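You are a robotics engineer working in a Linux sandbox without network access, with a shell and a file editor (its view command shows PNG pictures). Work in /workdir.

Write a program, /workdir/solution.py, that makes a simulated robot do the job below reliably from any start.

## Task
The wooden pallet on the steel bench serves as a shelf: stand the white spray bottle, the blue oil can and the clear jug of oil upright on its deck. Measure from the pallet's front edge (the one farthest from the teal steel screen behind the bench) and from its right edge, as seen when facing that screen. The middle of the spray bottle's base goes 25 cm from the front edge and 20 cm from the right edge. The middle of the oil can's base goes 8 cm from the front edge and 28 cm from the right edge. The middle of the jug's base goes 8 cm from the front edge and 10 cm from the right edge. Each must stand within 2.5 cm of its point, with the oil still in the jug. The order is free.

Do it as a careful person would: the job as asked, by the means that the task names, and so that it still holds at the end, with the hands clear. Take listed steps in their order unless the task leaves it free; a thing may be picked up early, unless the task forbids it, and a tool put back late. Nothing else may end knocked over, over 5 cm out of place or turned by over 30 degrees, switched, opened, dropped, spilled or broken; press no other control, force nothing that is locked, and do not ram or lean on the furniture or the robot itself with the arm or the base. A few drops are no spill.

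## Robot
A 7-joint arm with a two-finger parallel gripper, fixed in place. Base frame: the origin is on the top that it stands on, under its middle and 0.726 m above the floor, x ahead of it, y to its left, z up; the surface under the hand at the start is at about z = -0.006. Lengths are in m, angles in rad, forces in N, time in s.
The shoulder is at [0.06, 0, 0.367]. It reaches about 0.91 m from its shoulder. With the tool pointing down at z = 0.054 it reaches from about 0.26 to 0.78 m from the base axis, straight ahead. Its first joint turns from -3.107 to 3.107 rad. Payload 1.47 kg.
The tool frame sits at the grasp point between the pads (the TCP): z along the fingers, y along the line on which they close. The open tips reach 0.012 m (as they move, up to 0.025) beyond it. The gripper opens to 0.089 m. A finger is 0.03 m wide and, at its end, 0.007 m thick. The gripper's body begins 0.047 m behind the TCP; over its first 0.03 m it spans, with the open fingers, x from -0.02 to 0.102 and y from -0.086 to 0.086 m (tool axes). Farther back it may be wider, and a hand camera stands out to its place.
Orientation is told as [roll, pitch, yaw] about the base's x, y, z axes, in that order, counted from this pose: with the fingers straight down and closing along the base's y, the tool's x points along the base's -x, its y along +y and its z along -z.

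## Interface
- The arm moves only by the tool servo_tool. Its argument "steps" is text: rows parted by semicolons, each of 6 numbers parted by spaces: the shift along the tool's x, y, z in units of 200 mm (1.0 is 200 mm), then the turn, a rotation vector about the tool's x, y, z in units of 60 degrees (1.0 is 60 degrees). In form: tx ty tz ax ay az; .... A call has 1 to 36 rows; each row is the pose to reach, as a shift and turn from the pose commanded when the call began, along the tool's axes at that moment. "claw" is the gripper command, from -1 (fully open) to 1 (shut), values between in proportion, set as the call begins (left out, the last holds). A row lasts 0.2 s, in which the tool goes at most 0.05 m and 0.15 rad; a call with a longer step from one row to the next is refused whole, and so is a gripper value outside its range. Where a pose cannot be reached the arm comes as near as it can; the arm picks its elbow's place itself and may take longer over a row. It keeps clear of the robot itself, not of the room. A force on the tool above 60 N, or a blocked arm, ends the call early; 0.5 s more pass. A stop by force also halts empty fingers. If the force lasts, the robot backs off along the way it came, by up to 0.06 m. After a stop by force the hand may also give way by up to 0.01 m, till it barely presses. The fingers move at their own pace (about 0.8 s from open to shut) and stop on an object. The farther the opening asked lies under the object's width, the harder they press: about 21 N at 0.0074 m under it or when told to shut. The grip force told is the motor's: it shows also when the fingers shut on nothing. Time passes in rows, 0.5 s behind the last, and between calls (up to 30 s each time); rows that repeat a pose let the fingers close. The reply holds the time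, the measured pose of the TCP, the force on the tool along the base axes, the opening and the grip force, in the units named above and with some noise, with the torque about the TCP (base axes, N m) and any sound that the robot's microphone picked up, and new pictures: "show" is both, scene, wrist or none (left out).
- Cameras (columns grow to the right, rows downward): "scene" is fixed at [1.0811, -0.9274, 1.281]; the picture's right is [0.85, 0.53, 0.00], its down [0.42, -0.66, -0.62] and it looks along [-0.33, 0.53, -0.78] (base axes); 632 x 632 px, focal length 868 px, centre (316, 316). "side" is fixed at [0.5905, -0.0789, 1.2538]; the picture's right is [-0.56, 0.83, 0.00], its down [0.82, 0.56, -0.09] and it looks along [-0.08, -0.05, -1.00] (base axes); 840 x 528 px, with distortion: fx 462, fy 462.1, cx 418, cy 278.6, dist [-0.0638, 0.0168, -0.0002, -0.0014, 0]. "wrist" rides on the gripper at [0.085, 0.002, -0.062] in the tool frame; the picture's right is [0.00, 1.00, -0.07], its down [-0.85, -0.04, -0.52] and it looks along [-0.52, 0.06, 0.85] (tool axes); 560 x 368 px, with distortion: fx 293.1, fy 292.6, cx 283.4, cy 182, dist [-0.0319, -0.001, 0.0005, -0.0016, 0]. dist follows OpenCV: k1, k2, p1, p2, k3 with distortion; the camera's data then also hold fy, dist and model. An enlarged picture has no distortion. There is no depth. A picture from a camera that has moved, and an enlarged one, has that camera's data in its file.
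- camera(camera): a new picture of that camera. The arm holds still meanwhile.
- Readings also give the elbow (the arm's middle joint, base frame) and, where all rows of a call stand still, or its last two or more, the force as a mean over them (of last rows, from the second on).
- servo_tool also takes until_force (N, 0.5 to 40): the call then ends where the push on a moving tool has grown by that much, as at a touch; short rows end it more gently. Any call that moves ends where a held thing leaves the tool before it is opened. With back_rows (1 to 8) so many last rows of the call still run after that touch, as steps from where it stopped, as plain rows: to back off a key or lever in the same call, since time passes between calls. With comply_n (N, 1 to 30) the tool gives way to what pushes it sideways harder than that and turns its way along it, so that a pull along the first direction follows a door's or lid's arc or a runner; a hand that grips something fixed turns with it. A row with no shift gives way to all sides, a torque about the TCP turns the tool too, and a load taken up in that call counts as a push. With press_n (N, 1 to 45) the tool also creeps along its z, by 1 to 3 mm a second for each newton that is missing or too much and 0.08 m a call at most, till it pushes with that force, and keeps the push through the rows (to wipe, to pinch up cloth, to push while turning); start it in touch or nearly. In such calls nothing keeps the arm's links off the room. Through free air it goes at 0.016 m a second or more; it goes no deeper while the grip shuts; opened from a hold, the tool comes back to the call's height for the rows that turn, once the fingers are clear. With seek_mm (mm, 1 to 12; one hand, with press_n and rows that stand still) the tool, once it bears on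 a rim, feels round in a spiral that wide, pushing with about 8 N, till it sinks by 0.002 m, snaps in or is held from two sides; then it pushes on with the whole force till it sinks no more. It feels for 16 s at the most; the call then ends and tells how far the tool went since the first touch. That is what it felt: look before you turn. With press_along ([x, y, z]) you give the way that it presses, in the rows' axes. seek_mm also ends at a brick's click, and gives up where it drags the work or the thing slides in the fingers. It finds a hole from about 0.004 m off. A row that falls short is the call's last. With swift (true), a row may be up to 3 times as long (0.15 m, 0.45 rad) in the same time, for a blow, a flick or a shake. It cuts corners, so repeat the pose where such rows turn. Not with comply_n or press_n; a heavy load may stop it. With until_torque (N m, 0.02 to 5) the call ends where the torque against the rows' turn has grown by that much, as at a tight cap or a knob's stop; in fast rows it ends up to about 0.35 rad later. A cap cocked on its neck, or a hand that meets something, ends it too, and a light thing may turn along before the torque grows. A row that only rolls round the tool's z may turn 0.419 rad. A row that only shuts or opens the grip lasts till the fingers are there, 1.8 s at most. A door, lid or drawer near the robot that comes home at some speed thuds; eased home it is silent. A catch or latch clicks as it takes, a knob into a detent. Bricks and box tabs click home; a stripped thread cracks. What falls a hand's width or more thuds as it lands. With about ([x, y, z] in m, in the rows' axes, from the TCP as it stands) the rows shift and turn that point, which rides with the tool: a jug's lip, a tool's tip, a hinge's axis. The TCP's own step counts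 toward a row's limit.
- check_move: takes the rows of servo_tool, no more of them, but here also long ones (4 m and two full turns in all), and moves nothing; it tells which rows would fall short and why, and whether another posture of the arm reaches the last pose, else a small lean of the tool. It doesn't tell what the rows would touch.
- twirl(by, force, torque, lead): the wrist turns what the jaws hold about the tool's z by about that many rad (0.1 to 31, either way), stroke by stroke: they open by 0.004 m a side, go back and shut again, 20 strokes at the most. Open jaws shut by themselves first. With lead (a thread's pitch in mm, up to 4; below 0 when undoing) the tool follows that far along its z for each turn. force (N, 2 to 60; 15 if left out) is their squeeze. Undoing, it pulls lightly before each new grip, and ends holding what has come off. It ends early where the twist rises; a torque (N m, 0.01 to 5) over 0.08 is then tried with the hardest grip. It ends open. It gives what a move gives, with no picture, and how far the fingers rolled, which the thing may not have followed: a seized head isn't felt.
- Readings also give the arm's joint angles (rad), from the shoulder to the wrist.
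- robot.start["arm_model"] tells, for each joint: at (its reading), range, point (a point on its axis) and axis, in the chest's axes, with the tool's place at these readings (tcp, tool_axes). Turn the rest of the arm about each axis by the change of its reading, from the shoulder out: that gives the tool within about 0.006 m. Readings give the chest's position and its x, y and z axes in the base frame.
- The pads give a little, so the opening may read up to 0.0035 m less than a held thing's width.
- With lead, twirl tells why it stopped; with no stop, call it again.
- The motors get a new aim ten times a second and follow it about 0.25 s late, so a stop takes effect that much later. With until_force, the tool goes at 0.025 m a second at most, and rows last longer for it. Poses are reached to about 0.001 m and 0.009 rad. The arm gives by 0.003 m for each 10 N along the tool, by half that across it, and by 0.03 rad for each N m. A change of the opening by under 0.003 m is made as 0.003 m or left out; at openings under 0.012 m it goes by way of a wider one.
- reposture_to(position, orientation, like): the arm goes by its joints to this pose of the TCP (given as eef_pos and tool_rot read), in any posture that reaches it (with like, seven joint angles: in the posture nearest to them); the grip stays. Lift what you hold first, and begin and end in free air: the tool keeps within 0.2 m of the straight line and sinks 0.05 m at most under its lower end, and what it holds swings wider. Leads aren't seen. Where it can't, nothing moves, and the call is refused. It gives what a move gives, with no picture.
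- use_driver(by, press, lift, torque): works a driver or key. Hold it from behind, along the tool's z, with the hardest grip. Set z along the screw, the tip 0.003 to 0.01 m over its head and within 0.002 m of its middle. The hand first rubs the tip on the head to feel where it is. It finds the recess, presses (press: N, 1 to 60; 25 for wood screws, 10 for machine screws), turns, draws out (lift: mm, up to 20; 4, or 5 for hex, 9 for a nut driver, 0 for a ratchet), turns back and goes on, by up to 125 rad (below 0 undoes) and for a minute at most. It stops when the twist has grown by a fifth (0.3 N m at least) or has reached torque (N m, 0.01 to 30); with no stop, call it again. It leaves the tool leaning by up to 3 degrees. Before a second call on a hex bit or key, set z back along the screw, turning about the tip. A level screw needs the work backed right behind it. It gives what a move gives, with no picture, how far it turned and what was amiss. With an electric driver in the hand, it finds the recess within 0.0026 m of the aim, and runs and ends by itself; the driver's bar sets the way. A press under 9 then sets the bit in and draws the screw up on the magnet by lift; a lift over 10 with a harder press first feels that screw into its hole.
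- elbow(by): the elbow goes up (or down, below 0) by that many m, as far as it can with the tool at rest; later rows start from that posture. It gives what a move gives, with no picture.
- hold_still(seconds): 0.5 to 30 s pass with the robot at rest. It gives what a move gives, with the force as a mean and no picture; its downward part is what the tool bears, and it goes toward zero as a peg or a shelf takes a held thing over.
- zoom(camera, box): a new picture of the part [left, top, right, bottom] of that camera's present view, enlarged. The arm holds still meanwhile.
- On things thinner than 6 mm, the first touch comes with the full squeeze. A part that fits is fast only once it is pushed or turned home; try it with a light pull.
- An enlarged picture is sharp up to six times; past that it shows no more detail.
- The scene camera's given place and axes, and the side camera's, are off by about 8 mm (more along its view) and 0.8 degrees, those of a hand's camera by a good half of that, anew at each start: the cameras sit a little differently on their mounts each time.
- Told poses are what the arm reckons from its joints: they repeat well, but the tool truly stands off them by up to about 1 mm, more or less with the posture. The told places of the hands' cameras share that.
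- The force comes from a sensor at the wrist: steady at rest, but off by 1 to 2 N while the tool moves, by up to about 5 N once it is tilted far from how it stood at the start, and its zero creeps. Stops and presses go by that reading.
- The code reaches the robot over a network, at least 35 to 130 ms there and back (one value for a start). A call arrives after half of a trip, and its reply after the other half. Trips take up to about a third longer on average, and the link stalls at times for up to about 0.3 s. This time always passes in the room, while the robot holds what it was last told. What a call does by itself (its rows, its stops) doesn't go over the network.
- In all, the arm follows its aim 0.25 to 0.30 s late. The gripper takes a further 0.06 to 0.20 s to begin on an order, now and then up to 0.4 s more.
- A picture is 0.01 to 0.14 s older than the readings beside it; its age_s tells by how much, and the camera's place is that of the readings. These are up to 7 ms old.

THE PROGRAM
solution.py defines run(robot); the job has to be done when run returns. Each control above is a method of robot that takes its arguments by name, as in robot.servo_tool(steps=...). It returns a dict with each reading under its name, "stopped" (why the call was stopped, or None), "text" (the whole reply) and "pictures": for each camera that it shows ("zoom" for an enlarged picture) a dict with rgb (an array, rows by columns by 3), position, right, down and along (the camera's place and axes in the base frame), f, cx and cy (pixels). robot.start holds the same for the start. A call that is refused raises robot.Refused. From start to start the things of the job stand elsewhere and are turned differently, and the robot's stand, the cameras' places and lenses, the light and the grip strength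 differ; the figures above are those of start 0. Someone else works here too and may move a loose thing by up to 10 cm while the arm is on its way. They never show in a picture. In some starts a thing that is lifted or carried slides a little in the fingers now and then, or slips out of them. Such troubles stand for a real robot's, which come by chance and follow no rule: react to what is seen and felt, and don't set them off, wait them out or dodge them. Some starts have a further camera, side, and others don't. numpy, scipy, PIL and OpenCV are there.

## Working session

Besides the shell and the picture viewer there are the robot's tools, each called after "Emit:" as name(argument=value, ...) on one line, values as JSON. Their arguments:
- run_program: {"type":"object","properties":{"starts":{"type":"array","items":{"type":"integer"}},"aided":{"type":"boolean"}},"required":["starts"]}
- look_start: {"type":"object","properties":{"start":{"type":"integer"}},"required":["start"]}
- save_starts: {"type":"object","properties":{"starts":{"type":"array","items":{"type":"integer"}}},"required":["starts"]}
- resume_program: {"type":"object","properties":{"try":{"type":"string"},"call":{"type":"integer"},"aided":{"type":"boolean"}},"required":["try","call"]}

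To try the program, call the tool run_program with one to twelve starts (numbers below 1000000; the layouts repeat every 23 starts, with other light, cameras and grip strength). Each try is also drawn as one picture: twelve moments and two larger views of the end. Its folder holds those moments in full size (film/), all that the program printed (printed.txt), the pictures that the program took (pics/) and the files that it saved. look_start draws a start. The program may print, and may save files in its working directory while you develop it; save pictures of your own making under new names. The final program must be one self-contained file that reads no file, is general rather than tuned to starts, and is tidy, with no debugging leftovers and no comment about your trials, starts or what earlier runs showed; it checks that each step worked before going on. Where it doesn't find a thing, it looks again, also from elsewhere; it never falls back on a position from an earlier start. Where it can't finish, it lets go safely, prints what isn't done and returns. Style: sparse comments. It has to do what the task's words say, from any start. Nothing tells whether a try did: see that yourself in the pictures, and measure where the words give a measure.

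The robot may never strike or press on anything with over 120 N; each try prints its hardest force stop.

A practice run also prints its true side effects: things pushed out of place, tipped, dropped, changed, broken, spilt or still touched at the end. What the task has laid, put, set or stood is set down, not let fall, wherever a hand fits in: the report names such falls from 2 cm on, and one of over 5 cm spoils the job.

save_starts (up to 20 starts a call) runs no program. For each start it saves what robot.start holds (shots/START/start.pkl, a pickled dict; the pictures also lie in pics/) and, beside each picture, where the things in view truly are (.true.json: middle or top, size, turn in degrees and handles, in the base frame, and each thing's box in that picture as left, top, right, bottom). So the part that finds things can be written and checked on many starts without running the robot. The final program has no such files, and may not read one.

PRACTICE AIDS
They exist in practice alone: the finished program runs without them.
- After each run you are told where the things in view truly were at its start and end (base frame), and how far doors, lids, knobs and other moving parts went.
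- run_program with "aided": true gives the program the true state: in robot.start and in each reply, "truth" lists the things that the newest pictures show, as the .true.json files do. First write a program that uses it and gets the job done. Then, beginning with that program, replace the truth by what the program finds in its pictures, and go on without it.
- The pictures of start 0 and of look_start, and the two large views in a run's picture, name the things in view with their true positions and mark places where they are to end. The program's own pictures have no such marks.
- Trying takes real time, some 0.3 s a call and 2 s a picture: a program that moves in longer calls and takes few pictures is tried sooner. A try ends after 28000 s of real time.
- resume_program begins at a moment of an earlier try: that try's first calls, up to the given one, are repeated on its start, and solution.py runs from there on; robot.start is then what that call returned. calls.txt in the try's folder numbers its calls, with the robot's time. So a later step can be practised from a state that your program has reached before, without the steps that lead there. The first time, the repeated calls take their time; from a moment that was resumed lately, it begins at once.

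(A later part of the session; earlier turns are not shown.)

```bash
cd /workdir && cat src/a_geometry.py src/b_things.py src/c_plan.py
```

```text
"""Stand the spray bottle, the oil can and the jug of oil on their points on the pallet."""
from dataclasses import dataclass, field
from itertools import combinations, product

import cv2
import numpy as np
from scipy.optimize import least_squares
from scipy.spatial import ConvexHull, cKDTree
from scipy.spatial.transform import Rotation

UP = np.array([0.0, 0.0, 1.0])
POINTING_DOWN = np.diag([-1.0, 1.0, -1.0])
FULL_OPENING = 0.089
TRAVEL_HEIGHT = 0.40
FALLEN_LEAN = 0.1
PALLET_HEIGHT = 0.13
BOARDS = ((0.0, 0.097), (0.102, 0.199), (0.229, 0.321))  # from the pallet's front edge


# ---------------------------------------------------------------- geometry

def unit(v):
    return v / np.maximum(np.linalg.norm(v, axis=-1, keepdims=True), 1e-12)


def wrap(angle):
    return (angle + np.pi) % (2 * np.pi) - np.pi


def make_pose(rotation, position):
    rotation, position = np.asarray(rotation, float), np.asarray(position, float)
    pose = np.zeros(np.broadcast_shapes(rotation.shape[:-2], position.shape[:-1]) + (4, 4))
    pose[..., :3, :3], pose[..., :3, 3], pose[..., 3, 3] = rotation, position, 1
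    return pose


def shift(vector):
    return make_pose(np.eye(3), vector)


def turn(rotvec):
    rotvec = np.asarray(rotvec, float)
    matrix = Rotation.from_rotvec(rotvec.reshape(-1, 3)).as_matrix()
    return make_pose(matrix.reshape(rotvec.shape + (3,)), np.zeros(3))


def upright(position, yaw):
    return shift(position) @ turn(np.multiply.outer(yaw, UP))


def origin(pose):
    return pose[..., :3, 3]


def yaw_of(pose):
    return np.arctan2(pose[..., 1, 0], pose[..., 0, 0])


def lean_of(pose):
    return np.arccos(np.clip(pose[..., 2, 2], -1, 1))


def transform(pose, points):
    return points @ np.swapaxes(pose[..., :3, :3], -1, -2) + pose[..., None, :3, 3]


def turn_between(a, b):
    """Rotation vector, in base axes, that takes pose a to pose b."""
    matrix = b[..., :3, :3] @ np.swapaxes(a[..., :3, :3], -1, -2)
    return Rotation.from_matrix(matrix.reshape(-1, 3, 3)).as_rotvec().reshape(matrix.shape[:-1])


def blend(a, b, share):
    rotation = turn(turn_between(a, b) * share) @ a
    return make_pose(rotation[..., :3, :3], origin(a) + (origin(b) - origin(a)) * share)


def line(a, b, step=0.03, step_angle=0.1):
    """Poses that lead from a to b, without a."""
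    count = max(np.linalg.norm(origin(b) - origin(a), axis=-1).max() / step,
                np.linalg.norm(turn_between(a, b), axis=-1).max() / step_angle)
    count = max(1, int(np.ceil(count - 1e-6)))
    return [blend(a, b, k / count) for k in range(1, count + 1)]


def paced(poses, step=0.035, step_angle=0.14):
    """Evenly spaced poses along a path, without the first, with a gentle start and end."""
    poses = np.array(poses)
    lengths = np.maximum(np.linalg.norm(np.diff(origin(poses), axis=0), axis=1) / step,
                         np.linalg.norm(turn_between(poses[:-1], poses[1:]), axis=1) / step_angle)
    count = int(lengths.sum()) + 3
    speeds = np.minimum(3, np.minimum(np.arange(count), np.arange(count)[::-1]) + 1)
    places = np.interp(np.cumsum(speeds) / speeds.sum() * lengths.sum(), np.r_[0, np.cumsum(lengths)], range(len(poses)))
    return [blend(poses[int(place)], poses[int(np.ceil(place))], place % 1) for place in places]


def hand_pose(position, heading, tilt, bank=0.0):
    """Fingers tilted from straight down toward heading, camera on top; angles in degrees."""
    heading, tilt, bank = np.radians([heading, tilt, bank])
    return upright(position, heading) @ turn([bank, 0, 0]) @ turn([0, -tilt, 0]) @ turn([np.pi, 0, 0])


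# ---------------------------------------------------------------- the three things
# A thing's frame sits in the middle of its base, with x toward its handle or the back of its head.

def rings(*levels, count=32):
    """Corners of a convex body given as level ellipses (z, radius) or (z, along x, along y)."""
    angle = np.arange(count) * 2 * np.pi / count
    return np.vstack([np.c_[radii[0] * np.cos(angle), radii[-1] * np.sin(angle), np.full(count, z)]
                      for z, *radii in levels])


def slab(outline, half_width):
    """Corners of a convex (x, z) outline drawn out along y."""
    return np.array([(x, y, z) for x, z in outline for y in (-half_width, half_width)])


def bent_rod(colour, *stations):
    """Convex pieces of a rod through stations (x, z, half thickness, half width)."""
    stations = np.array(stations)
    middles = np.c_[stations[:, 0], np.zeros(len(stations)), stations[:, 1]]
    normals = np.cross(unit(np.gradient(middles, axis=0)), [0, 1, 0])
    angle = np.arange(12) * np.pi / 6
    sections = [middle + np.outer(np.cos(angle), thick * normal) + np.outer(np.sin(angle), [0, wide, 0])
                for middle, normal, (thick, wide) in zip(middles, normals, stations[:, 2:])]
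    return [(colour, np.vstack(pair)) for pair in zip(sections, sections[1:])]


def facets_of(parts, spacing):
    """Evenly spread points on the parts, with their normals and colours."""
    weights = np.array([(i, j, 20 - i - j) for i in range(21) for j in range(21 - i)]) / 20
    hulls = [(colour, ConvexHull(corners)) for colour, corners in parts]
    points = np.vstack([(weights @ hull.points[hull.simplices]).reshape(-1, 3) for _, hull in hulls])
    normals = np.vstack([hull.equations[:, :3] for _, hull in hulls]).repeat(len(weights), axis=0)
    colours = np.hstack([[colour] * len(hull.simplices) for colour, hull in hulls]).repeat(len(weights))
    order = np.random.default_rng(0).permutation(len(points))
    kept = order[np.unique(np.round(points[order] / spacing), axis=0, return_index=True)[1]]
    return points[kept], normals[kept], colours[kept]


def strokes_along(spacing, *corners):
    """Short strokes (n, 2, 3) that follow one another through the corners."""
    points = [np.linspace(a, b, 2 + int(np.linalg.norm(np.subtract(b, a)) / spacing))
              for a, b in zip(corners, corners[1:])]
    return np.vstack([np.stack([run[:-1], run[1:]], axis=1) for run in points])


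def hoop(z, radius, lip=0.0):
    """Strokes round a level circle that bulges toward -x by lip."""
    angle = np.linspace(-np.pi, np.pi, 101)
    radius = radius + lip * np.exp(-(angle / 0.25) ** 2)
    return strokes_along(1, *np.c_[-radius * np.cos(angle), radius * np.sin(angle), np.full(len(angle), z)])


def pinch_from_above(x, lowest, heading, tilt):
    """A hand that closes along y, with its pads about x and their lowest corner at the given height."""
    drop = 0.024 * np.cos(np.radians(tilt)) + 0.015 * abs(np.sin(np.radians(tilt)))
    ahead = 0.006 * np.sin(np.radians(tilt)) * np.cos(np.radians(heading))
    return hand_pose([x - ahead, 0, lowest + drop], heading, tilt)


@dataclass
class Grasp:
    pose: np.ndarray
    back_off: np.ndarray
    opening: float
    widths: tuple
    cost: float
    sink: float = 0.0  # how far the opened jaws go down, to get out from under an overhang
    swing: float = 0.0  # torque per radian with which a thing that hangs askew twists the hand


class Thing:
    name = ""
    goal = (0.0, 0.0)  # from the pallet's front edge, from its right edge
    parts = ()  # convex pieces: colour, corners
    lines = {}  # borders that show besides the parts' outlines
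    middle = (0.0, 0.0, 0.0)
    least_quality = 0.0  # of a credible sighting
    may_lie = True

    def __init__(self):
        self.pose = None
        self.scale = np.ones(3)
        self.measured = False
        self.tries = 0
        corners = np.vstack([corners for _, corners in self.parts])
        directions = np.array(list(product((-1, -0.4, 0, 0.4, 1), repeat=3)))
        self.extremes = corners[np.unique(np.argmax(corners @ directions.T, axis=0))]
        self.fine_skin = facets_of(self.parts, 0.007)[0]
        self.coarse_skin = np.vstack([facets_of(self.parts, 0.035)[0], self.extremes])
        self.facets = facets_of(self.parts, 0.02)

    def point(self, local):
        return transform(self.pose, np.array([local]) * self.scale)[0]

    def fallen(self):
        return lean_of(self.pose) > FALLEN_LEAN

    def spot(self, pallet):
        return transform(pallet, np.array([[-self.goal[1], self.goal[0], 0.0]]))[0]

    def miss(self, pallet):
        """How far it stands from its point."""
        if self.pose is None or self.fallen():
            return np.inf
        return np.linalg.norm(origin(self.pose) - self.spot(pallet))


class SprayBottle(Thing):
    name = "spray bottle"
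    goal = (0.25, 0.20)
    middle = (0.0, 0.0, 0.15)
    least_quality = 0.45
    parts = [
        ("label", rings((0.0, 0.047, 0.025), (0.008, 0.054, 0.03), (0.10, 0.054, 0.03))),
        ("white", rings((0.10, 0.054, 0.03), (0.12, 0.0485, 0.0275), (0.135, 0.041, 0.023), (0.183, 0.0135))),
        ("white", rings((0.175, 0.014), (0.206, 0.0135))),
        ("green", rings((0.206, 0.016), (0.222, 0.0165))),
        ("green", rings((0.222, 0.011), (0.237, 0.011))),
        ("white", np.vstack([slab([(-0.042, 0.248), (-0.043, 0.267), (0.027, 0.265), (0.037, 0.236), (-0.015, 0.241)], 0.012),
                             slab([(-0.041, 0.244), (-0.042, 0.27), (0.0235, 0.27), (0.04, 0.234)], 0.0075)])),
        ("green", slab([(-0.057, 0.251), (-0.057, 0.265), (-0.044, 0.265), (-0.044, 0.251)], 0.008)),
        *bent_rod("green", (-0.037, 0.243, 0.003, 0.006), (-0.045, 0.22, 0.002, 0.007), (-0.042, 0.198, 0.003, 0.006)),
    ]

    def grasps(self):
        """Holds of the collar, behind the trigger and under the head, or else pinches of the head's flat sides."""
        _, width, height = self.scale
        grasps = [Grasp(pinch_from_above(0.0, 0.233 * height, heading, tilt), 0.06 * UP, 0.08,
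                        (0.017, 0.028 * width), 4 + abs(tilt - 25) / 100)
                  for heading, tilts in ((180, range(-30, 81, 10)), (0, range(-30, 41, 10))) for tilt in tilts]
        short, rolls = (0.011, (0, np.pi)) if self.fallen() else (0.003, (0,))
        for side, heading, tilt, roll in product((1, -1), (85, 100, 115, 130), (55, 68, 78, 88), rolls):
            pose = hand_pose([0.0015, 0, (0.19 + 0.00017 * tilt) * height], heading * side, tilt)
            grasps.append(Grasp(pose @ upright(-short * UP, roll), -0.06 * unit(pose[:3, 2] * [1, 1, 0]), 0.045,
                                (0.022, 0.04), abs(heading - 110) / 60 + (88 - tilt) / 18, sink=0.006, swing=1.1))
        return grasps


class OilCan(Thing):
    name = "oil can"
    goal = (0.08, 0.28)
    middle = (-0.01, 0.0, 0.09)
    least_quality = 0.38
    parts = [
        ("blue", rings((0.0, 0.036), (0.004, 0.039), (0.066, 0.039), (0.092, 0.018))),
        ("brass", rings((0.094, 0.0185), (0.108, 0.0195), (0.113, 0.008))),
        ("brass", rings((0.113, 0.007), (0.131, 0.008), count=16)),
        *bent_rod("brass", (0.0, 0.126, 0.004, 0.004), (-0.007, 0.142, 0.004, 0.005), (-0.0165, 0.156, 0.004, 0.0045),
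                  (-0.036, 0.17, 0.004, 0.004), (-0.06, 0.18, 0.003, 0.0035), (-0.09, 0.1825, 0.003, 0.003),
                  (-0.121, 0.181, 0.002, 0.0025)),
        *bent_rod("steel", (0.008, 0.1245, 0.001, 0.006), (0.03, 0.131, 0.001, 0.006), (0.06, 0.118, 0.001, 0.006)),
        *bent_rod("blue", (0.02, 0.106, 0.0015, 0.008), (0.057, 0.098, 0.0015, 0.007), (0.063, 0.0845, 0.0015, 0.007),
                  (0.0615, 0.0295, 0.0015, 0.007), (0.039, 0.016, 0.0015, 0.007)),
    ]

    def grasps(self):
        """Holds of the handle, with one finger through it, or else pinches of the spout's root."""
        length, _, height = self.scale
        grasps = [Grasp(pinch_from_above(-0.011 * length, 0.132 * height, heading, tilt), 0.07 * UP, 0.07,
                        (0.003, 0.019), 4 + abs(tilt - 20) / 100)
                  for heading, tilts in ((180, range(0, 71, 10)), (0, range(-30, 21, 10))) for tilt in tilts]
        for side, tilt, roll in product((1, -1), (50, 60, 70, 80, 90, 100), (0, np.pi) if self.fallen() else (0,)):
            handle = hand_pose([0.0622 * length, 0, (0.052 + 0.0002 * tilt) * height], 90 * side, tilt)
            grasps.append(Grasp(handle @ upright(-0.006 * UP, roll), -0.05 * handle[:3, 2], 0.016, (0.0005, 0.012),
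                                abs(90 - tilt) / 30, sink=0.002))
            spout = hand_pose([-0.0125 * length, 0, 0.151 * height], 90 * side, tilt, -40 * side)
            grasps.append(Grasp(spout @ upright(-0.004 * UP, roll), np.array([0, -0.06 * side, 0]), 0.05, (0.003, 0.019),
                                7 + abs(90 - tilt) / 30))
        return grasps


class Jug(Thing):
    name = "jug"
    goal = (0.08, 0.10)
    middle = (0.0, 0.0, 0.10)
    least_quality = 0.26
    may_lie = False
    height = 0.145
    parts = [
        ("clear", rings((0.0, 0.0495), (height, 0.0603))),
        ("clear", np.vstack([slab([(-0.0535, height)], 0.028), slab([(-0.071, height), (-0.055, 0.11)], 0.005)])),
        *bent_rod("clear", (0.058, 0.1255, 0.005, 0.01), (0.085, 0.125, 0.004, 0.01), (0.0975, 0.117, 0.0045, 0.0105),
                  (0.0955, 0.071, 0.004, 0.01), (0.093, 0.0375, 0.005, 0.01)),
        ("oil", rings((0.0475, 0.04), (0.048, 0.052))),
    ]
    lines = {"rim": hoop(height, 0.0602, lip=0.011), "mouth": hoop(height, 0.057, lip=0.0114), "oil": hoop(0.047, 0.0515)}

    def grasps(self):
        """Pinches of the wall, clear of the handle and the lip, with the pads along its taper."""
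        grasps = []
        for around, side, way, tilt in product((45, 65, 85, 105, 120), (1, -1), (1, -1), (-25, -12, 0, 12, 25)):
            depth = 0.032 - abs(tilt) * 0.0005
            pose = turn(np.radians(around * side) * UP) @ hand_pose(
                [0.0585 - 0.062 * depth, 0, self.height - depth], 90 * way, tilt, 4.5 * way)
            pose[:3, 3] *= self.scale
            grasps.append(Grasp(pose, (depth + 0.04) * UP, 0.044, (0.0015, 0.013),
                                abs(tilt - 3) / 40 + abs(around - 80) / 150))
        return grasps


# ---------------------------------------------------------------- the arm's reach and bulk

# Rods (link, from, to, radius) about the shoulder, with all joints at zero.
ARM_RODS = [
    (0, (0, 0, -0.22), (0, 0, 0), 0.056),
    (1, (0, 0.075, 0), (0, 0.07, 0.1), 0.052),
    (1, (0, 0.01, 0.12), (0, 0, 0.2), 0.05),
    (2, (0.03, 0.03, 0.25), (0.052, 0.03, 0.293), 0.055),
    (3, (0.052, -0.03, 0.293), (0.052, -0.085, 0.293), 0.046),
    (3, (0.03, -0.085, 0.33), (-0.025, -0.075, 0.41), 0.038),
    (3, (-0.025, -0.01, 0.41), (-0.025, 0, 0.49), 0.045),
    (4, (-0.025, -0.035, 0.53), (-0.025, -0.082, 0.59), 0.033),
    (4, (-0.025, -0.075, 0.635), (-0.025, -0.04, 0.635), 0.042),
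    (5, (-0.025, 0, 0.635), (-0.101, 0, 0.63), 0.045),
    (5, (-0.101, 0, 0.665), (-0.101, 0, 0.70), 0.043),
]
# Balls (x, y, z, radius) in the tool frame.
HAND_BALLS = [(0, 0, -0.15, 0.05), (0, 0.02, -0.11, 0.038), (0, -0.02, -0.11, 0.038), (0, -0.045, -0.17, 0.014),
              (-0.04, 0, -0.09, 0.024), (-0.04, 0, -0.11, 0.024), (0.092, 0, -0.076, 0.024), (0.058, 0, -0.107, 0.014)]
< truncated lines 322-373 >
... in range(rounds):
            if not len(busy):
                break
            links = self.links(angles[busy])
            tool = links[:, 6] @ self.tool
            error = np.c_[origin(poses[busy]) - origin(tool), 0.3 * turn_between(tool, poses[busy])]
            off = np.linalg.norm(error, axis=1) > 4e-4
            busy, (points, axes) = busy[off], self.joints(links[off])
            rates = np.concatenate([np.cross(axes, origin(tool[off])[:, None] - points), 0.3 * axes], axis=2)
            damped = np.swapaxes(rates, 1, 2) @ rates + 1e-4 * np.eye(6)
            step = (rates @ np.linalg.solve(damped, error[off, :, None]))[..., 0]
            step /= np.maximum(1, np.abs(step).max(axis=1, keepdims=True) / 0.3)
            angles[busy] = np.clip(angles[busy] + step, self.low, self.high)
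        reached = angles[:, 3] > STRETCHED_ELBOW
        reached[busy] = False
        return angles, reached

    def bearing(self, position):
        return np.arctan2(position[..., 1] - self.shoulder[1], position[..., 0] - self.shoulder[0])

    def postures(self, poses):
        """Several postures for each pose, with the index of the pose that each reaches."""
        seeds = np.array([(-0.6 * swing, 0.3, swing, 1.8, roll, bend, -roll)
                          for swing in (0, 0.9, -0.9) for roll, bend in ((0, 0.6), (1.6, 0.8), (-1.6, 0.8))])
        index = np.repeat(np.arange(len(poses)), len(seeds))
        angles = np.tile(seeds, (len(poses), 1))
        angles[:, 0] += self.bearing(origin(poses))[index]
        angles, reached = self.solve(poses[index], angles, rounds=40)
        return index[reached], angles[reached]

    def balls(self, angles):
        links = self.links(angles)[:, self.ball_link]
        return np.einsum("nkij,kj->nki", links[..., :3, :3], self.ball_middle) + origin(links)

    def own_gap(self, balls):
        a, b = self.may_meet
        return (np.linalg.norm(balls[:, a] - balls[:, b], axis=2) - self.ball_radius[a] - self.ball_radius[b]).min(1)

    def strain(self, angles):
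        """A cost for twisted, stretched, laid back or nearly limited postures."""
        spare = np.minimum(angles - self.low, self.high - angles).min(axis=1)
        return (0.1 * np.abs(angles[:, [2, 4, 6]]) @ [1.5, 1, 1] + 2 * np.maximum(0, 0.4 - spare)
                + 2 * np.maximum(0, 0.95 - angles[:, 3]) + 2 * np.maximum(0, -0.6 - angles[:, 1]))


def box_gap(points, boxes):
    """Distance from points to the nearest of the boxes (x0, x1, y0, y1, z0, z1)."""
    x, y, z = np.moveaxis(points, -1, 0)
    return np.sqrt(np.min([(x - x.clip(x0, x1)) ** 2 + (y - y.clip(y0, y1)) ** 2 + (z - z.clip(z0, z1)) ** 2
                           for x0, x1, y0, y1, z0, z1 in boxes], axis=0))


def crowding(gap, ample=0.045, least=LEAST_GAP):
    return np.where(gap < least, np.inf, 2 * (np.maximum(0, ample - gap) / (ample - least)) ** 2)


class Room:
    """What the arm keeps off. The pallet's frame: deck's front right corner, x to the right, y to the back."""

    STAND = [(-0.13, 0.142, -0.12, 0.222, 0.0, 0.10), (-0.11, -0.05, 0.14, 0.20, 0.0, 2.0)]
    UNKNOWN_HEIGHT = 0.28  # all below this is shunned till the pallet is found
    DECK = (-0.9, 0.0, 0.0, 1.2, -1.0, 0.0)
    BENCH = (-3.0, 3.0, -3.0, 3.0, -1.0, -PALLET_HEIGHT)
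    # Space that is left to the cartons beside and behind the free part of the deck.
    STORES = [(-1.2, -0.385, 0.0, 0.7, 0.0, 0.18), (-1.2, -0.385, -0.09, 0.0, 0.125, 0.17),
              (-0.9, 0.0, 0.37, 0.7, 0.0, 0.15), (-1.5, 1.0, 0.7, 2.0, -1.0, 0.3),
              (0.0, 0.32, 0.02, 0.7, -1.0, -0.005), (0.32, 1.0, 0.0, 0.7, -1.0, 0.06)]

    def __init__(self, chain, pallet=None, things=(), task=None):
        self.chain, self.pallet = chain, pallet
        self.into_pallet = None if pallet is None else np.linalg.inv(pallet)
        skins = {thing: transform(thing.pose, thing.fine_skin * thing.scale)
                 for thing in things if thing.pose is not None}
        self.task = cKDTree(skins.pop(task)) if task in skins else None
        self.others = cKDTree(np.vstack(list(skins.values()))) if skins else None

    def gap(self, points, resting=False):
        """Free distance around points; resting leaves out the tops that things stand on."""
        gap = box_gap(points, self.STAND)
        if self.into_pallet is None:
            gap = np.minimum(gap, points[..., 2] - self.UNKNOWN_HEIGHT)
        else:
            boxes = self.STORES if resting else [*self.STORES, self.DECK, self.BENCH]
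            gap = np.minimum(gap, box_gap(transform(self.into_pallet, points), boxes))
        if self.others:
            gap = np.minimum(gap, self.others.query(points, distance_upper_bound=0.11)[0])
        return gap

    def ground(self, points):
        """The height of the deck or the bench under the points."""
        beside = box_gap(transform(self.into_pallet, points) * [1, 1, 0], [self.DECK]) > 0
        return self.pallet[2, 3] - PALLET_HEIGHT * beside

    def bears(self, points):
        """Whether a thing would stand firmly at these points: well on a board, or on the bench before the pallet."""
        x, y, _ = transform(self.into_pallet, points).T
        on_board = np.any([(near + 0.025 < y) & (y < far - 0.025) for near, far in BOARDS], axis=0) & (x < -0.05)
        return on_board | (-0.32 < y) & (y < -0.075)

    def ramp(self, points):
        """How far points lie under the deck, or under a steep slope that leads up to it."""
        local = transform(self.into_pallet, points)
        return -2.5 * np.maximum(0, box_gap(local * [1, 1, 0], [self.DECK]) - 0.025) - local[..., 2]

    def arm_gap(self, angles, opening, holding=False):
        """Least free distance around arm and hand. Only the jaws may come near the thing of the task."""
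        chain, jaws = self.chain, jaw_balls(opening)
        balls = chain.balls(angles)
        moving = chain.ball_link > 0
        gap = self.gap(balls[:, moving])
        if self.task and not holding:
            gap = np.minimum(gap, self.task.query(balls[:, moving], distance_upper_bound=0.11)[0] + 0.004)
        jaw_gap = self.gap(transform(chain.tool_pose(angles), jaws[:, :3])) - jaws[:, 3]
        return np.min([(gap - chain.ball_radius[moving]).min(1), jaw_gap.min(1), 2 * chain.own_gap(balls)], axis=0)

    def follow(self, angles, path, opening, holding=False):
        """Postures at the end of a path and the least gap on the way, -1 where it can't be followed."""
        angles, gap = angles.copy(), np.ones(len(angles))
        for poses in path:
            live = np.flatnonzero(gap > -1)
            if not len(live):
                break
            poses = np.broadcast_to(poses, (len(angles), 4, 4))
            after, reached = self.chain.solve(poses[live], angles[live])
            reached &= np.abs(after - angles[live]).max(axis=1) < 0.5
            gap[live] = np.where(reached, np.minimum(gap[live], self.arm_gap(after, opening, holding)), -1)
            angles[live] = after
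        return angles, gap


# ---------------------------------------------------------------- planning

def raised(poses, least=0.0):
    rise = np.maximum(least, TRAVEL_HEIGHT - poses[..., 2, 3])
    return shift(np.multiply.outer(rise, UP)) @ poses


def way_out(tool, back_off):
    """Poses from a grasp up to the height at which the hand travels."""
    clear = shift(back_off) @ tool
    return line(tool, clear) + line(clear, raised(clear), step=0.04)


@dataclass
class Carry:
    cost: float
    choice: int
    across: list
    down: np.ndarray


def best_carry(room, thing, angles, grasps, batches):
    """The cheapest of these ways that is clear and can be followed.

    A batch holds, for each of its ways: the grasp's number, the cost so far, a guess of the whole cost,
    the thing's poses on the way, and its pose at the end.
    """
    chain, opening = room.chain, max(grasp.opening for grasp in grasps)
    best = None
    for choice, cost, guess, stations, ends in batches:
        if best and best.cost < guess.min() + 0.5:
            break
        held = np.array([grasps[k].pose for k in choice])
        across, down = [station @ held for station in stations], ends @ held
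        path = line(thing.pose @ held, across[0], step=0.05) + across + line(across[-1], down, step=0.05)
        final, gap = room.follow(angles[choice], path, opening, True)
        clear = ends @ shift([grasps[k].back_off for k in choice]) @ held
        gap = np.minimum(gap, room.follow(final, line(down, clear), opening, True)[1])
        cost = cost + chain.strain(final) + crowding(gap)
        live = np.flatnonzero(np.isfinite(cost))
        if not len(live):
            continue
        swept = transform(np.array(stations)[:, live], thing.coarse_skin * thing.scale)
        column_gap = np.linalg.norm(swept[..., :2] - chain.shoulder[:2], axis=-1) - 0.07
        # Where the thing already stands close to something, it only has to get away from it.
        leeway = np.maximum(0, 0.02 - 0.3 * np.linalg.norm(swept - swept[0], axis=-1))
        cost[live] += crowding((np.minimum(room.gap(swept, True), column_gap) + leeway).min(axis=(0, 2)), least=0.015)
        k = np.argmin(cost)
        if cost[k] < (best.cost if best else np.inf):
            best = Carry(cost[k], choice[k], [poses[k] for poses in across], down[k])
    return best


def ways_to_spot(room, thing, grasps, costs):
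    """Batches of ways that take the thing, upright and low, to its point on the pallet."""
    chain, opening = room.chain, max(grasp.opening for grasp in grasps)
    start, target, skin = origin(thing.pose), thing.spot(room.pallet), thing.coarse_skin * thing.scale

    def moved(position, spin):
        return upright(position, spin) @ shift(-start) @ thing.pose

    choice, extra = (a.ravel() for a in np.meshgrid(np.arange(len(grasps)), np.radians(np.arange(-180, 181, 15))))
    spin = wrap(chain.bearing(target) - chain.bearing(start)) + extra
    ends = moved(target, spin)
    index, final = chain.postures(ends @ np.array([grasp.pose for grasp in grasps])[choice])
    end_cost = np.full(len(choice), np.inf)
    if len(index):
        np.minimum.at(end_cost, index, chain.strain(final) + crowding(room.arm_gap(final, opening, True)))
    base_cost = costs[choice] + 0.15 * np.abs(extra) + crowding(room.gap(transform(ends, skin), True).min(1))

    routes = np.array(list(product((0.008 - PALLET_HEIGHT, 0, 0.035, 0.08, 0.17), (0, 0.07, -0.07, 0.16, -0.16))))
    route_cost = 6 * (routes[:, 0] - routes[0, 0]) + 2 * np.abs(routes[:, 1])
    guess = (base_cost + end_cost)[:, None] + route_cost
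    ranked = np.argsort(guess, axis=None)[:min(1500, np.isfinite(guess).sum())]
    sideways = np.cross(UP, target - start) / max(0.2, np.linalg.norm(target - start))
    for first in range(0, len(ranked), 100):
        end, route = np.unravel_index(ranked[first:first + 100], guess.shape)
        count = int(max(3, np.linalg.norm(target - start) / 0.03, np.abs(spin[end]).max() / 0.15))
        stations = []
        for share in np.linspace(0, 1, count + 1):
            position = start + (target - start) * share + np.outer(routes[route, 1], sideways) * np.sin(np.pi * share)
            position[:, 2] = room.pallet[2, 3] + CARRY_CLEARANCE
            station = moved(position, spin[end] * share)
            level = np.maximum(routes[route, 0], room.ramp(transform(station, skin)).max(1) + CARRY_CLEARANCE)
            stations.append(shift(np.outer(level, UP)) @ station)
        yield choice[end], base_cost[end] + route_cost[route], guess[end, route], stations, ends[end]


def ways_to_stand(room, thing, grasps, costs):
    """Batches of ways that stand a fallen thing up near where it lies, with its foot trailing on the ground."""
    random = np.random.default_rng(0)
    start, skin = origin(thing.pose), thing.coarse_skin * thing.scale
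    righting = unit(np.cross(thing.pose[:3, 2], UP)) * lean_of(thing.pose)
    belly, lowest = thing.point(0.4 * np.array(thing.middle)), transform(thing.pose, skin)[:, 2].min()
    for spread in np.linspace(0.015, 0.12, 12):
        spots = belly + spread * random.standard_normal((2000, 3))
        spots[:, 2] = room.ground(spots)
        spots = spots[room.bears(spots) & (np.abs(spots[:, 2] - lowest) < PALLET_HEIGHT / 2)][:200]
        if not len(spots):
            continue
        choice, spin = random.integers(len(grasps), size=len(spots)), random.uniform(-np.pi, np.pi, len(spots))
        stations = []
        for share in np.linspace(0, 1, 21):
            station = upright(start + (spots - start) * share, spin * share) @ turn(righting * share) @ shift(-start)
            level = lowest + (spots[:, 2] - lowest) * share + 0.012 * share ** 2
            rise = level - transform(station @ thing.pose, skin)[..., 2].min(1)
            stations.append(shift(np.outer(rise, UP)) @ station @ thing.pose)
        deck_gap = box_gap(transform(room.into_pallet @ np.array(stations), skin), [room.DECK])
        fouling = np.maximum(0, np.minimum(deck_gap[0] + 0.002, 0.015) - deck_gap).max(axis=2).mean(axis=0)
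        remoteness = np.abs(np.linalg.norm((spots - room.chain.shoulder)[:, :2], axis=1) - 0.5)
        cost = (costs[choice] + 10 * np.linalg.norm((spots - belly)[:, :2], axis=1) + 0.3 * np.abs(spin)
                + 800 * fouling + 15 * np.maximum(0, remoteness - 0.22))
        yield choice, cost, cost + 40 * spread, stations, make_pose(stations[-1][:, :3, :3], spots)


def plan_carry(room, thing, angles, grasps, costs):
    ways = ways_to_stand if thing.fallen() else ways_to_spot
    return best_carry(room, thing, angles, grasps, ways(room, thing, grasps, costs))


@dataclass
class Pick:
    cost: float
    grasp: Grasp
    posture: np.ndarray  # at the height of travel, over the grasp


def plan_pick(room, thing, grasps):
    """The best of these grasps with which the thing can also be carried."""
    chain = room.chain
    tools = thing.pose @ np.array([grasp.pose for grasp in grasps])
    back_offs = np.array([grasp.back_off for grasp in grasps]) @ thing.pose[:3, :3].T
    openings = np.array([grasp.opening for grasp in grasps])
    index, angles = chain.postures(tools)
    costs = np.array([grasp.cost for grasp in grasps])[index] + chain.strain(angles)
    above = angles.copy()
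    for opening in set(openings[index]):
        group = np.flatnonzero(openings[index] == opening)
        tool = tools[index[group]]
        above[group], gap = room.follow(angles[group], [tool] + way_out(tool, back_offs[index[group]]), opening)
        costs[group] += crowding(gap) + 0.3 * chain.strain(above[group])
    ranked = np.argsort(costs)[:np.isfinite(costs).sum()]
    ranked = [k for n, k in enumerate(ranked) if np.sum(index[ranked[:n]] == index[k]) < 2][:60]
    carry = ranked and plan_carry(room, thing, angles[ranked], [grasps[k] for k in index[ranked]], costs[ranked])
    if not carry:
        return None
    k = ranked[carry.choice]
    return Pick(carry.cost, grasps[index[k]], above[k])
```

```bash
cd /workdir && cat src/d_views.py src/e1_calibrate.py src/e2_pallet.py src/e3_find.py
```

```text
# ---------------------------------------------------------------- the hand camera

def camera_pose(picture):
    rotation = Rotation.from_matrix(np.array([picture["right"], picture["down"], picture["along"]]).T)
    return make_pose(rotation.as_matrix(), picture["position"])


def sample(image, pixels, blending=cv2.INTER_LINEAR):
    flat = pixels.reshape(-1, 2).astype(np.float32)
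    padded = np.pad(flat, ((0, 1024 - len(flat) % 1024), (0, 0))).reshape(-1, 1024, 2)
    values = cv2.remap(image, padded, None, blending)
    return values.reshape(-1, *image.shape[2:])[:len(flat)].reshape(pixels.shape[:-1] + image.shape[2:])


def blurred(image, sigma):
    return cv2.GaussianBlur(image, (0, 0), sigma)


def tints(rgb):
    """Log brightness, warmth (red over blue) and greenness. A colour cast only shifts them."""
    red, green, blue = np.moveaxis(np.log(rgb.astype(np.float32) + 4), -1, 0)
    return np.stack([(red + green + blue) / 3, red - blue, green - (red + blue) / 2], axis=-1)


def edge_field(rgb):
    """Edges as vectors at twice their angle, about 1 long however strong their contrast."""
    image = blurred(np.log(rgb.astype(np.float32) + 40), 0.7)
    dx, dy = (cv2.Sobel(image, -1, *order, scale=1 / 8) for order in ((1, 0), (0, 1)))
    energy = (dx ** 2 + dy ** 2).sum(2)
    field = np.dstack([(dx ** 2 - dy ** 2).sum(2), 2 * (dx * dy).sum(2)])
    return field / (2.2 * blurred(energy, 2.5) + 3 * np.median(energy))[..., None]


def colour_field(tint):
    """By colour, how much each pixel is like it, from -1 to 1."""
    light, warmth, green = np.moveaxis(tint, -1, 0)

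    def within(*margins):
        return np.clip(np.min(margins, axis=0), -1, 1)

    like = {"white": within((0.16 - np.abs(warmth + 0.03)) / 0.05, (0.11 - np.abs(green)) / 0.03, (light - 4.4) / 0.25),
            "green": within((green - 0.21) / 0.06, (0.45 - np.abs(warmth)) / 0.1, (light - 3.2) / 0.3),
            "blue": within((-warmth - green - 0.58) / 0.12, (0.04 - green) / 0.05, (light - 2.9) / 0.3),
            "oil": within((warmth - 0.48) / 0.12, (green - 0.16) / 0.05, (4.7 - light) / 0.2)}
    like["wood"] = (np.tanh(2 * (light - 4.5)) + np.tanh(6 * warmth)) / 2
    like["label"] = np.maximum(like["white"], like["green"])
    return {colour: np.ascontiguousarray(image, np.float32) for colour, image in like.items()}


class View:
    def __init__(self, picture, tool, opening):
        self.rgb = np.ascontiguousarray(picture["rgb"], np.uint8)
        self.focal = picture["f"]
        self.centre = np.array([picture["cx"], picture["cy"]]) - 0.5
        if picture.get("dist") is not None:
            lens, ideal = (np.array([[self.focal, 0, self.centre[0]], [0, fy, self.centre[1]], [0, 0, 1]])
                           for fy in (picture["fy"], self.focal))
            self.rgb = cv2.undistort(self.rgb, lens, np.array(picture["dist"]), None, ideal)
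        self.tool, self.opening, self.told = tool, opening, camera_pose(picture)
        self.tint = tints(blurred(self.rgb.astype(np.float32), 0.8))
        self.adjust(np.eye(4), np.zeros(3))

        free = np.pad(np.ones(np.subtract(self.rgb.shape[:2], 8), np.float32), 4)
        for side in (1, -1):
            finger = [(x, side * (opening / 2 + y), z) for x in (-0.02, 0.02)
                      for y, z in ((-0.005, 0.028), (0.013, 0.028), (-0.012, -0.05), (0.045, -0.05))]
            outline = self.project(transform(tool, np.array(finger)))
            cv2.fillConvexPoly(free, cv2.convexHull(outline.astype(np.int32)), 0)
        self.free = free
        self.raw_edges = edge_field(self.rgb)
        edges = self.raw_edges * free[..., None]
        self.edges = {"sharp": edges, "soft": 2.5 * blurred(edges, 2.5)}

    def adjust(self, correction, cast):
        self.pose = self.told @ correction
        self.inverse = np.linalg.inv(self.pose)
        self.colours = colour_field(self.tint - cast)

    def edge_match(self, edges, strokes, colour=None):
        """How well strokes (..., 2, 3) run along edges of the picture, with the colour on their right alone."""
        ends = self.project(strokes.reshape(-1, 3)).reshape(strokes.shape[:-1] + (2,))
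        middles, ways = (ends[..., 0, :] + ends[..., 1, :]) / 2, ends[..., 1, :] - ends[..., 0, :]
        dx, dy = np.moveaxis(ways, -1, 0) / (np.hypot(ways[..., 0], ways[..., 1]) + 1e-9)
        found = sample(edges, middles)
        match = found[..., 0] * (dy ** 2 - dx ** 2) - found[..., 1] * 2 * dx * dy
        if colour in self.colours:
            right = 2.5 * np.stack([-dy, dx], axis=-1)
            match += (sample(self.colours[colour], middles + right) - sample(self.colours[colour], middles - right)) / 4
        return match

    def project(self, points):
        local = transform(self.inverse, points)
        return self.centre + self.focal * local[..., :2] / np.maximum(local[..., 2:], 1e-3)

    def rays(self, pixels):
        return np.c_[(pixels - self.centre) / self.focal, np.ones(len(pixels))] @ self.pose[:3, :3].T

    def on_level(self, pixels, height):
        rays = self.rays(pixels)
        return origin(self.pose) + rays * ((height - self.pose[2, 3]) / np.minimum(rays[:, 2], -1e-3))[:, None]


class Camera:
    def __init__(self, robot, arm):
        self.robot, self.arm = robot, arm
        self.lens = robot.start["pictures"]["wrist"]
        self.mount = np.linalg.inv(arm.tool) @ camera_pose(self.lens)
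        self.correction, self.cast = np.eye(4), np.zeros(3)

    def adjust(self, views, correction, cast):
        self.correction, self.cast = correction, cast
        for view in views:
            view.adjust(correction, cast)

    def view(self, half_angle=None):
        """A picture, enlarged to reach this far (as a tangent) above and below its middle."""
        height, width = self.lens["rgb"].shape[:2]
        share = 1.0 if half_angle is None else 2 * half_angle * self.lens["f"] / height
        if share > 0.9:
            picture = self.robot.camera(camera="wrist")["pictures"]["wrist"]
        else:
            box = [round(size * (1 + way * share) / 2) for way in (-1, 1) for size in (width, height)]
            picture = self.robot.zoom(camera="wrist", box=box)["pictures"]["zoom"]
        view = View(picture, self.arm.tool, self.arm.opening)
        view.adjust(self.correction, self.cast)
        return view


def climb(score, spread, draws=1500, rounds=12, brood=200):
    """The parameters with the highest score, and that score, by ever narrower random draws about zero."""
    random, spread = np.random.default_rng(0), np.asarray(spread, float)
    tries = np.vstack([0 * spread, spread * random.standard_normal((draws, len(spread)))])
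    scores = score(tries)
    for step in range(rounds):
        kept = np.argsort(-scores)[:24]
        a, b, c = tries[kept[random.integers(len(kept), size=(3, brood))]]
        young = a + 0.5 * (b - c) + 0.3 * 0.75 ** step * spread * random.standard_normal(a.shape)
        tries, scores = np.vstack([tries[kept], young]), np.r_[scores[kept], score(young)]
    return tries[np.argmax(scores)], scores.max()


def posed(poses, strokes):
    return transform(poses, strokes.reshape(-1, 3)).reshape(poses.shape[:-2] + strokes.shape)


def matching_rays(views):
    """For pairs of views, the rays of the features that both show, in each camera's axes."""
    sift, features, pairs = cv2.SIFT_create(1500, contrastThreshold=0.02), [], []
    for view in views:
        points, looks = sift.detectAndCompute(cv2.cvtColor(view.rgb, cv2.COLOR_RGB2GRAY), view.free.astype(np.uint8))
        if len(points) > 10:
            features.append((view, unit(view.rays(cv2.KeyPoint_convert(points) - 0.25)), looks))
    for (a, rays_a, looks_a), (b, rays_b, looks_b) in combinations(features, 2):
        i, j = np.array([(best.queryIdx, best.trainIdx) for best, second in cv2.BFMatcher().knnMatch(looks_a, looks_b, 2)
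                         if best.distance < 0.75 * second.distance], int).reshape(-1, 2).T
        meet = np.abs((unit(np.cross(origin(b.pose) - origin(a.pose), rays_a[i])) * rays_b[j]).sum(1)) < 0.05
        if meet.sum() >= 8:
            pairs.append((a, b, rays_a[i[meet]] @ a.pose[:3, :3], rays_b[j[meet]] @ b.pose[:3, :3]))
    return pairs


def mount_correction(views):
    """How the camera truly sits: shifted till the fingers fit their picture, turned till the views agree."""
    def finger_edges(view):
        inner, outer = view.opening / 2, view.opening / 2 + 0.0075
        return np.vstack([posed(view.tool, [1, side, 1] * strokes_along(
            0.003, (-0.015, inner, -0.024), (-0.015, inner, 0.0115), (0.015, inner, 0.0115), (0.015, outer, 0.0115),
            (0.015, outer, -0.004))) for side in (1, -1)])

    def finger_match(offsets):
        return sum(view.edge_match(view.raw_edges, posed(shift(-offsets @ view.told[:3, :3].T), strokes)).mean(1)
                   for view, strokes in fingers)

    def correction(rotvec):
        return shift(tips) @ turn(rotvec) @ shift(offset - tips)

    def misses(rotvec):
        found = [rotvec / 0.008]
        for a, b, rays_a, rays_b in pairs:
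            pose_a, pose_b = a.told @ correction(rotvec), b.told @ correction(rotvec)
            rays_a, rays_b = rays_a @ pose_a[:3, :3].T, rays_b @ pose_b[:3, :3].T
            across_a, across_b = (np.cross(origin(pose_b) - origin(pose_a), rays) for rays in (rays_a, rays_b))
            found.append((across_a * rays_b).sum(1) / np.sqrt((across_a ** 2 + across_b ** 2).sum(1) + 1e-9) / 0.002)
        return np.concatenate(found)

    for view in views:
        view.adjust(np.eye(4), np.zeros(3))
    fingers, pairs = [(view, finger_edges(view)) for view in views], matching_rays(views)
    offset = climb(finger_match, [0.003, 0.003, 0.007], draws=4000)[0]
    tips = origin(views[0].inverse @ views[0].tool)
    return correction(least_squares(misses, np.zeros(3), loss="cauchy", x_scale=0.008).x)


# ---------------------------------------------------------------- finding the pallet

WOOD_TINT = np.array([0.0, 0.28, 0.07])


def spot_pallet(views, cell=0.008, reach=1.4):
    """The pallet, roughly, and how well its boards match a map of bright, warm surfaces at the deck's height."""
    axis = np.arange(-reach, reach, cell)
    grid = np.dstack([*np.meshgrid(axis, axis), np.full((len(axis), len(axis)), PALLET_HEIGHT - 0.005)])
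    total, weight = np.zeros((2,) + grid.shape[:2], np.float32)
    for view in views:
        pixels = view.project(grid)
        seen = sample(view.free, pixels)
        total += seen * sample(view.colours["wood"], pixels)
        weight += seen
    chart = total / (weight + 1e-3)

    x, y = np.meshgrid(np.arange(-45, 6) * cell, np.arange(-8, 45) * cell)
    wood = np.any([(near < y) & (y < far) for near, far in BOARDS], axis=0) & (x < 0)
    around = [(y < 0) & (x < 0), (y > 0) & (x < -0.06) & ~wood, x > 0]
    pattern = (wood / wood.sum() - np.mean([area / area.sum() for area in around], axis=0)).astype(np.float32)
    found = []
    for yaw in range(0, 360, 3):
        rotation = cv2.getRotationMatrix2D((reach / cell, reach / cell), yaw, 1)
        match = cv2.matchTemplate(cv2.warpAffine(chart, rotation, chart.shape), pattern / 2, cv2.TM_CCORR)
        _, quality, _, (column, row) = cv2.minMaxLoc(match)
        found.append((turn(np.radians(yaw) * UP) @ shift(grid[row, column] - [x[0, 0], y[0, 0], 0]), quality))
    return max(found, key=lambda entry: entry[1])


def fit_pallet(views, pallet):
    """The pallet as its front and right edges show it, and how well the worse of them matches."""
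    sides = [(strokes_along(0.007, (-0.34, 0, 0), (0, 0, 0)), np.array([0, -0.008, 0])),
             (strokes_along(0.004, (0, 0, 0), (0, BOARDS[1][1], 0)), np.array([0.008, 0, 0]))]

    def match(view, poses, kind, edge, outward):
        inside, outside = (sample(view.colours["wood"], view.project(transform(poses, edge[:, 0] + way * outward)))
                           for way in (-1, 1))
        return (view.edge_match(view.edges[kind], posed(poses, edge)) + (inside - outside) / 2).mean(1)

    def matches(poses, kind):
        return np.mean([[match(view, poses, kind, *side) for side in sides] for view in views], axis=0)

    def changed(changes):
        return pallet @ upright(changes[..., :3], changes[..., 3])

    for kind, spread in (("soft", (0.03, 0.012, 0.005, 0.025)), ("sharp", (0.002, 0.002, 0.002, 0.006))):
        pallet = changed(climb(lambda changes: matches(changed(changes), kind).sum(0), spread, draws=4000)[0])
    return pallet, matches(pallet[None], "sharp").min()


def colour_cast(views, pallet):
    """Half of the wood's departure from its usual tint is put down to the camera and the light."""
    points = transform(pallet, np.array(list(product(np.linspace(-0.34, -0.02, 20), (0.02, 0.06, 0.11, 0.16), [0]))))
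    tint = np.vstack([sample(view.tint, view.project(points))[sample(view.free, view.project(points)) > 0.99]
                      for view in views])
    return (np.median(tint, axis=0) - WOOD_TINT) * [0, 0.5, 0.5]


# ---------------------------------------------------------------- finding the things

@dataclass
class Sighting:
    pose: np.ndarray
    scale: np.ndarray
    quality: float = 0.0


def stretched(poses, scales):
    return poses * np.concatenate([scales, np.ones(scales.shape[:-1] + (1,))], axis=-1)[..., None, :]


def outline(thing, pose, view, spacing):
    """By colour, strokes in the thing's frame along the borders that the view should show."""
    parts = sorted(thing.parts, key=lambda part: -transform(view.inverse @ pose, part[1])[:, 2].mean())
    colours = np.array([""] + [colour for colour, _ in parts])
    paint, loops = np.zeros(view.free.shape, np.uint8), []
    for number, (_, corners) in enumerate(parts, 1):
        pixels = view.project(transform(pose, corners)).clip(-2000, 2000).astype(np.float32)
        hull = cv2.convexHull(pixels, returnPoints=False)[:, 0]
        cv2.fillConvexPoly(paint, np.round(pixels[hull]).astype(np.int32), number)
        hull = np.r_[hull, hull[0]]
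        run = np.r_[0, np.cumsum(np.linalg.norm(np.diff(pixels[hull], axis=0), axis=1))]
        pitch = spacing * view.focal / max(0.05, transform(view.inverse @ pose, corners)[:, 2].mean())
        stops = np.linspace(0, run[-1], 4 + int(run[-1] / pitch))
        loops.append(np.array([np.interp(stops, run, values) for values in corners[hull].T]).T)

    found = {}
    for number, loop in enumerate(loops, 1):
        pixels = view.project(transform(pose, loop))
        middles, right = (pixels[1:] + pixels[:-1]) / 2, unit(np.diff(pixels, axis=0))[:, ::-1] * [-1, 1]
        inside, outside = (sample(paint, middles + reach * right, cv2.INTER_NEAREST) for reach in (1, -2.5))
        shown = (inside == number) & (colours[outside] != colours[number])
        found.setdefault(colours[number], []).append(np.stack([loop[:-1], loop[1:]], axis=1)[shown])
    found = {colour: np.vstack(strokes) for colour, strokes in found.items()}
    found.update({colour: strokes[::round(spacing / 0.004)] for colour, strokes in thing.lines.items()})
    return {colour: strokes[sample(view.free, view.project(transform(pose, strokes[:, 0]))) > 0.5]
            for colour, strokes in found.items()}


def refine(thing, views, sighting, reach, tilting=False, sizing=False, rounds=10):
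    """Shift and turn the sighting by about reach, till its outline lies on the edges in the views."""
    kind, spacing = ("soft", 0.008) if reach > 0.003 else ("sharp", 0.004)
    outlines = [outline(thing, stretched(sighting.pose, sighting.scale), view, spacing) for view in views]
    count = sum(len(strokes) for borders in outlines for strokes in borders.values())
    pivot = transform(sighting.pose, np.array([thing.middle]) * UP)[0]

    def changed(changes):
        return (shift(pivot + changes[..., :3]) @ turn(changes[..., 3:6]) @ shift(-pivot) @ sighting.pose,
                sighting.scale + changes[..., [6, 7, 6]])

    def score(changes):
        poses, scales = changed(changes)
        match = sum(view.edge_match(view.edges[kind], posed(stretched(poses, scales), strokes), colour).sum(1)
                    for view, borders in zip(views, outlines) for colour, strokes in borders.items())
        return match / max(count, 0.2 / spacing) - 4 * ((scales - 1) ** 2).sum(1)

    spread = reach * np.array([1, 1, tilting, 8 * tilting, 8 * tilting, 14, 5 * sizing, 7 * sizing])
    change, quality = climb(score, spread, draws=40 * rounds, rounds=rounds, brood=80)
    return Sighting(*changed(change), quality)


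def rough_poses(thing, views, room, standing, near, reach):
    """Unlike poses, best first, in which the thing's colours cover like colours in the views."""
    random = np.random.default_rng(0)
    points, normals, colours = thing.facets
    points, extremes, middle = points * thing.scale, thing.extremes * thing.scale, np.array([thing.middle])
    groups = {colour: colours == colour for colour in np.unique(colours) if colour in views[0].colours}
    wobble = np.array([0, 0, 1] if standing else [1, 1, 1])

    def seated(poses, levels):
        return shift(np.outer(levels - transform(poses, extremes)[..., 2].min(1), UP)) @ poses

    def cover(poses):
        totals = dict.fromkeys(groups, 0.0)
        for view, (colour, group) in product(views, groups.items()):
            toward = unit(np.einsum("ni,nij->nj", origin(view.pose) - transform(poses, middle)[:, 0], poses[:, :3, :3]))
            facing = np.abs(toward @ normals[group].T) if colour == "oil" else np.maximum(0, toward @ normals[group].T)
            pixels = view.project(transform(poses, points[group]))
            like = sample(view.colours[colour], pixels) * sample(view.free, pixels)
            totals[colour] += (facing * np.maximum(like, -0.3)).mean(1)
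        return sum(np.sign(total) * np.sqrt(np.abs(total)) for total in totals.values())

    poses, levels = [np.zeros((0, 4, 4))], [np.zeros(0)]
    for view, (colour, group) in product(views, groups.items()):
        pixels = np.argwhere(blurred(view.colours[colour] * view.free, 1) > 0.2)[:, ::-1]
        if not len(pixels):
            continue
        count = (4000 if standing else 12000) // len(groups)
        yaw, roll = random.uniform(-np.pi, np.pi, (2, count))
        lean = np.radians(random.uniform(10, 150, count).clip(0, 90)) * wobble[0]
        level = room.pallet[2, 3] - PALLET_HEIGHT * random.integers(2, size=count)
        drawn = seated(turn(np.outer(yaw, UP)) @ turn(np.outer(lean, [1, 0, 0])) @ turn(np.outer(roll, UP)), level)
        anchors = transform(drawn, random.choice(points[group], (count, 1)))[:, 0]
        drawn = shift(view.on_level(random.choice(pixels, count), anchors[:, 2]) - anchors) @ drawn
        middles = transform(drawn, middle / 2)[:, 0]
        possible = ((np.abs(room.ground(middles) - level) < 0.01) & (room.gap(middles, True) > 0)
                    & (np.linalg.norm((middles - near)[:, :2], axis=1) < reach))
        poses.append(drawn[possible])
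        levels.append(level[possible])
    poses, levels = np.vstack(poses), np.hstack(levels)
    if not len(poses):
        return []
    scores = cover(poses)
    kept = np.argsort(-scores)[:300]
    poses, levels, scores = poses[kept], levels[kept], scores[kept]
    for size in np.linspace(1, 0.3, 15 if standing else 40):
        middles = transform(poses, middle / 2)[:, 0]
        move, spin = size * random.standard_normal((2, len(poses), 3))
        young = seated(shift(middles + 0.01 * move) @ turn(0.22 * spin * wobble) @ shift(-middles) @ poses, levels)
        young_scores = cover(young)
        better = young_scores > scores
        poses[better], scores[better] = young[better], young_scores[better]

    places, distinct = transform(poses, extremes), []
    for k in np.argsort(-scores):
        if scores[k] > 0 and all(np.linalg.norm(places[k] - places[j], axis=1).max() > 0.035 for j in distinct):
            distinct.append(k)
    return poses[distinct[:24]]


def rim_poses(thing, views, room, near, reach):
    """Upright poses in which the thing's rim lies on edges in the views, whatever the colours."""
    axis = np.arange(-reach, reach, 0.006)
    spots = (near + np.dstack([*np.meshgrid(axis, axis), np.zeros((len(axis), len(axis)))])).reshape(-1, 3)
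    spots[:, 2] = room.ground(spots)
    spots = spots[room.gap(spots + 0.05 * UP, True) > 0.03]
    rim, scores = thing.lines["rim"][::5], np.zeros(len(spots))
    for view in views:
        shown = np.flatnonzero(sample(view.free, view.project(spots + rim.mean(axis=(0, 1)))))
        for part in np.split(shown, range(5000, len(shown), 5000)):
            scores[part] += view.edge_match(view.edges["soft"], spots[part, None, None] + rim).mean(1)
    poses = []
    while len(poses) < 10 and len(spots):
        best = spots[np.argmax(scores)]
        poses.append(shift(best))
        apart = np.linalg.norm(spots - best, axis=1) > 0.04
        spots, scores = spots[apart], scores[apart]
    return poses


def search(thing, views, room, near, reach, standing=True, sizing=False):
    """The best sighting of the thing within reach of a point, if any."""
    def tried(poses):
        return [refine(thing, views, Sighting(pose, thing.scale), 0.009, not standing, rounds=3) for pose in poses]

    def best_refined(sightings, count, reach):
        sightings = sorted(sightings, key=lambda sighting: -sighting.quality)[:count]
        return [refine(thing, views, sighting, reach, not standing, sizing) for sighting in sightings]

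    sightings = tried(rough_poses(thing, views, room, standing, near, reach))
    if "rim" in thing.lines:
        sightings += tried(rim_poses(thing, views, room, near, reach))
    if not sightings:
        return None
    sightings = best_refined(best_refined(sightings, 6, 0.008), 4, 0.003)
    leader = max(sightings, key=lambda sighting: sighting.quality)
    turned = tried(leader.pose @ turn(np.outer(np.radians(range(20, 360, 20)), UP)))
    sightings += best_refined(best_refined(turned, 4, 0.005), 3, 0.003)
    return best_refined(best_refined(sightings, 2, 0.002), 1, 0.001)[0]


def search_any_way_up(thing, views, room, near, reach, sizing=False):
    """A credible sighting of the thing, if any: upright, unless a fallen one fits clearly better."""
    best = search(thing, views, room, near, reach, sizing=sizing)
    fallen = search(thing, views, room, near, reach, standing=False) if thing.may_lie else None
    if fallen and lean_of(fallen.pose) > FALLEN_LEAN and (not best or fallen.quality > best.quality + 0.06):
        best = fallen
    return best if best and best.quality > thing.least_quality else None


def has_moved(thing, view, room, must_show=False):
    in_view = sample(view.free, view.project(transform(thing.pose, thing.coarse_skin))).mean() > 0.8
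    if not (in_view or must_show):
        return False
    here = refine(thing, [view], Sighting(thing.pose, thing.scale), 0.0015, rounds=5)
    if must_show and here.quality < 0.22:
        return True
    if thing.fallen():
        return False
    found = search(thing, [view], room, origin(thing.pose), 0.15)
    return bool(found and found.quality > max(thing.least_quality, here.quality + 0.12)
                and np.linalg.norm(origin(found.pose) - origin(thing.pose)) > (0.008 if must_show else 0.03))
```

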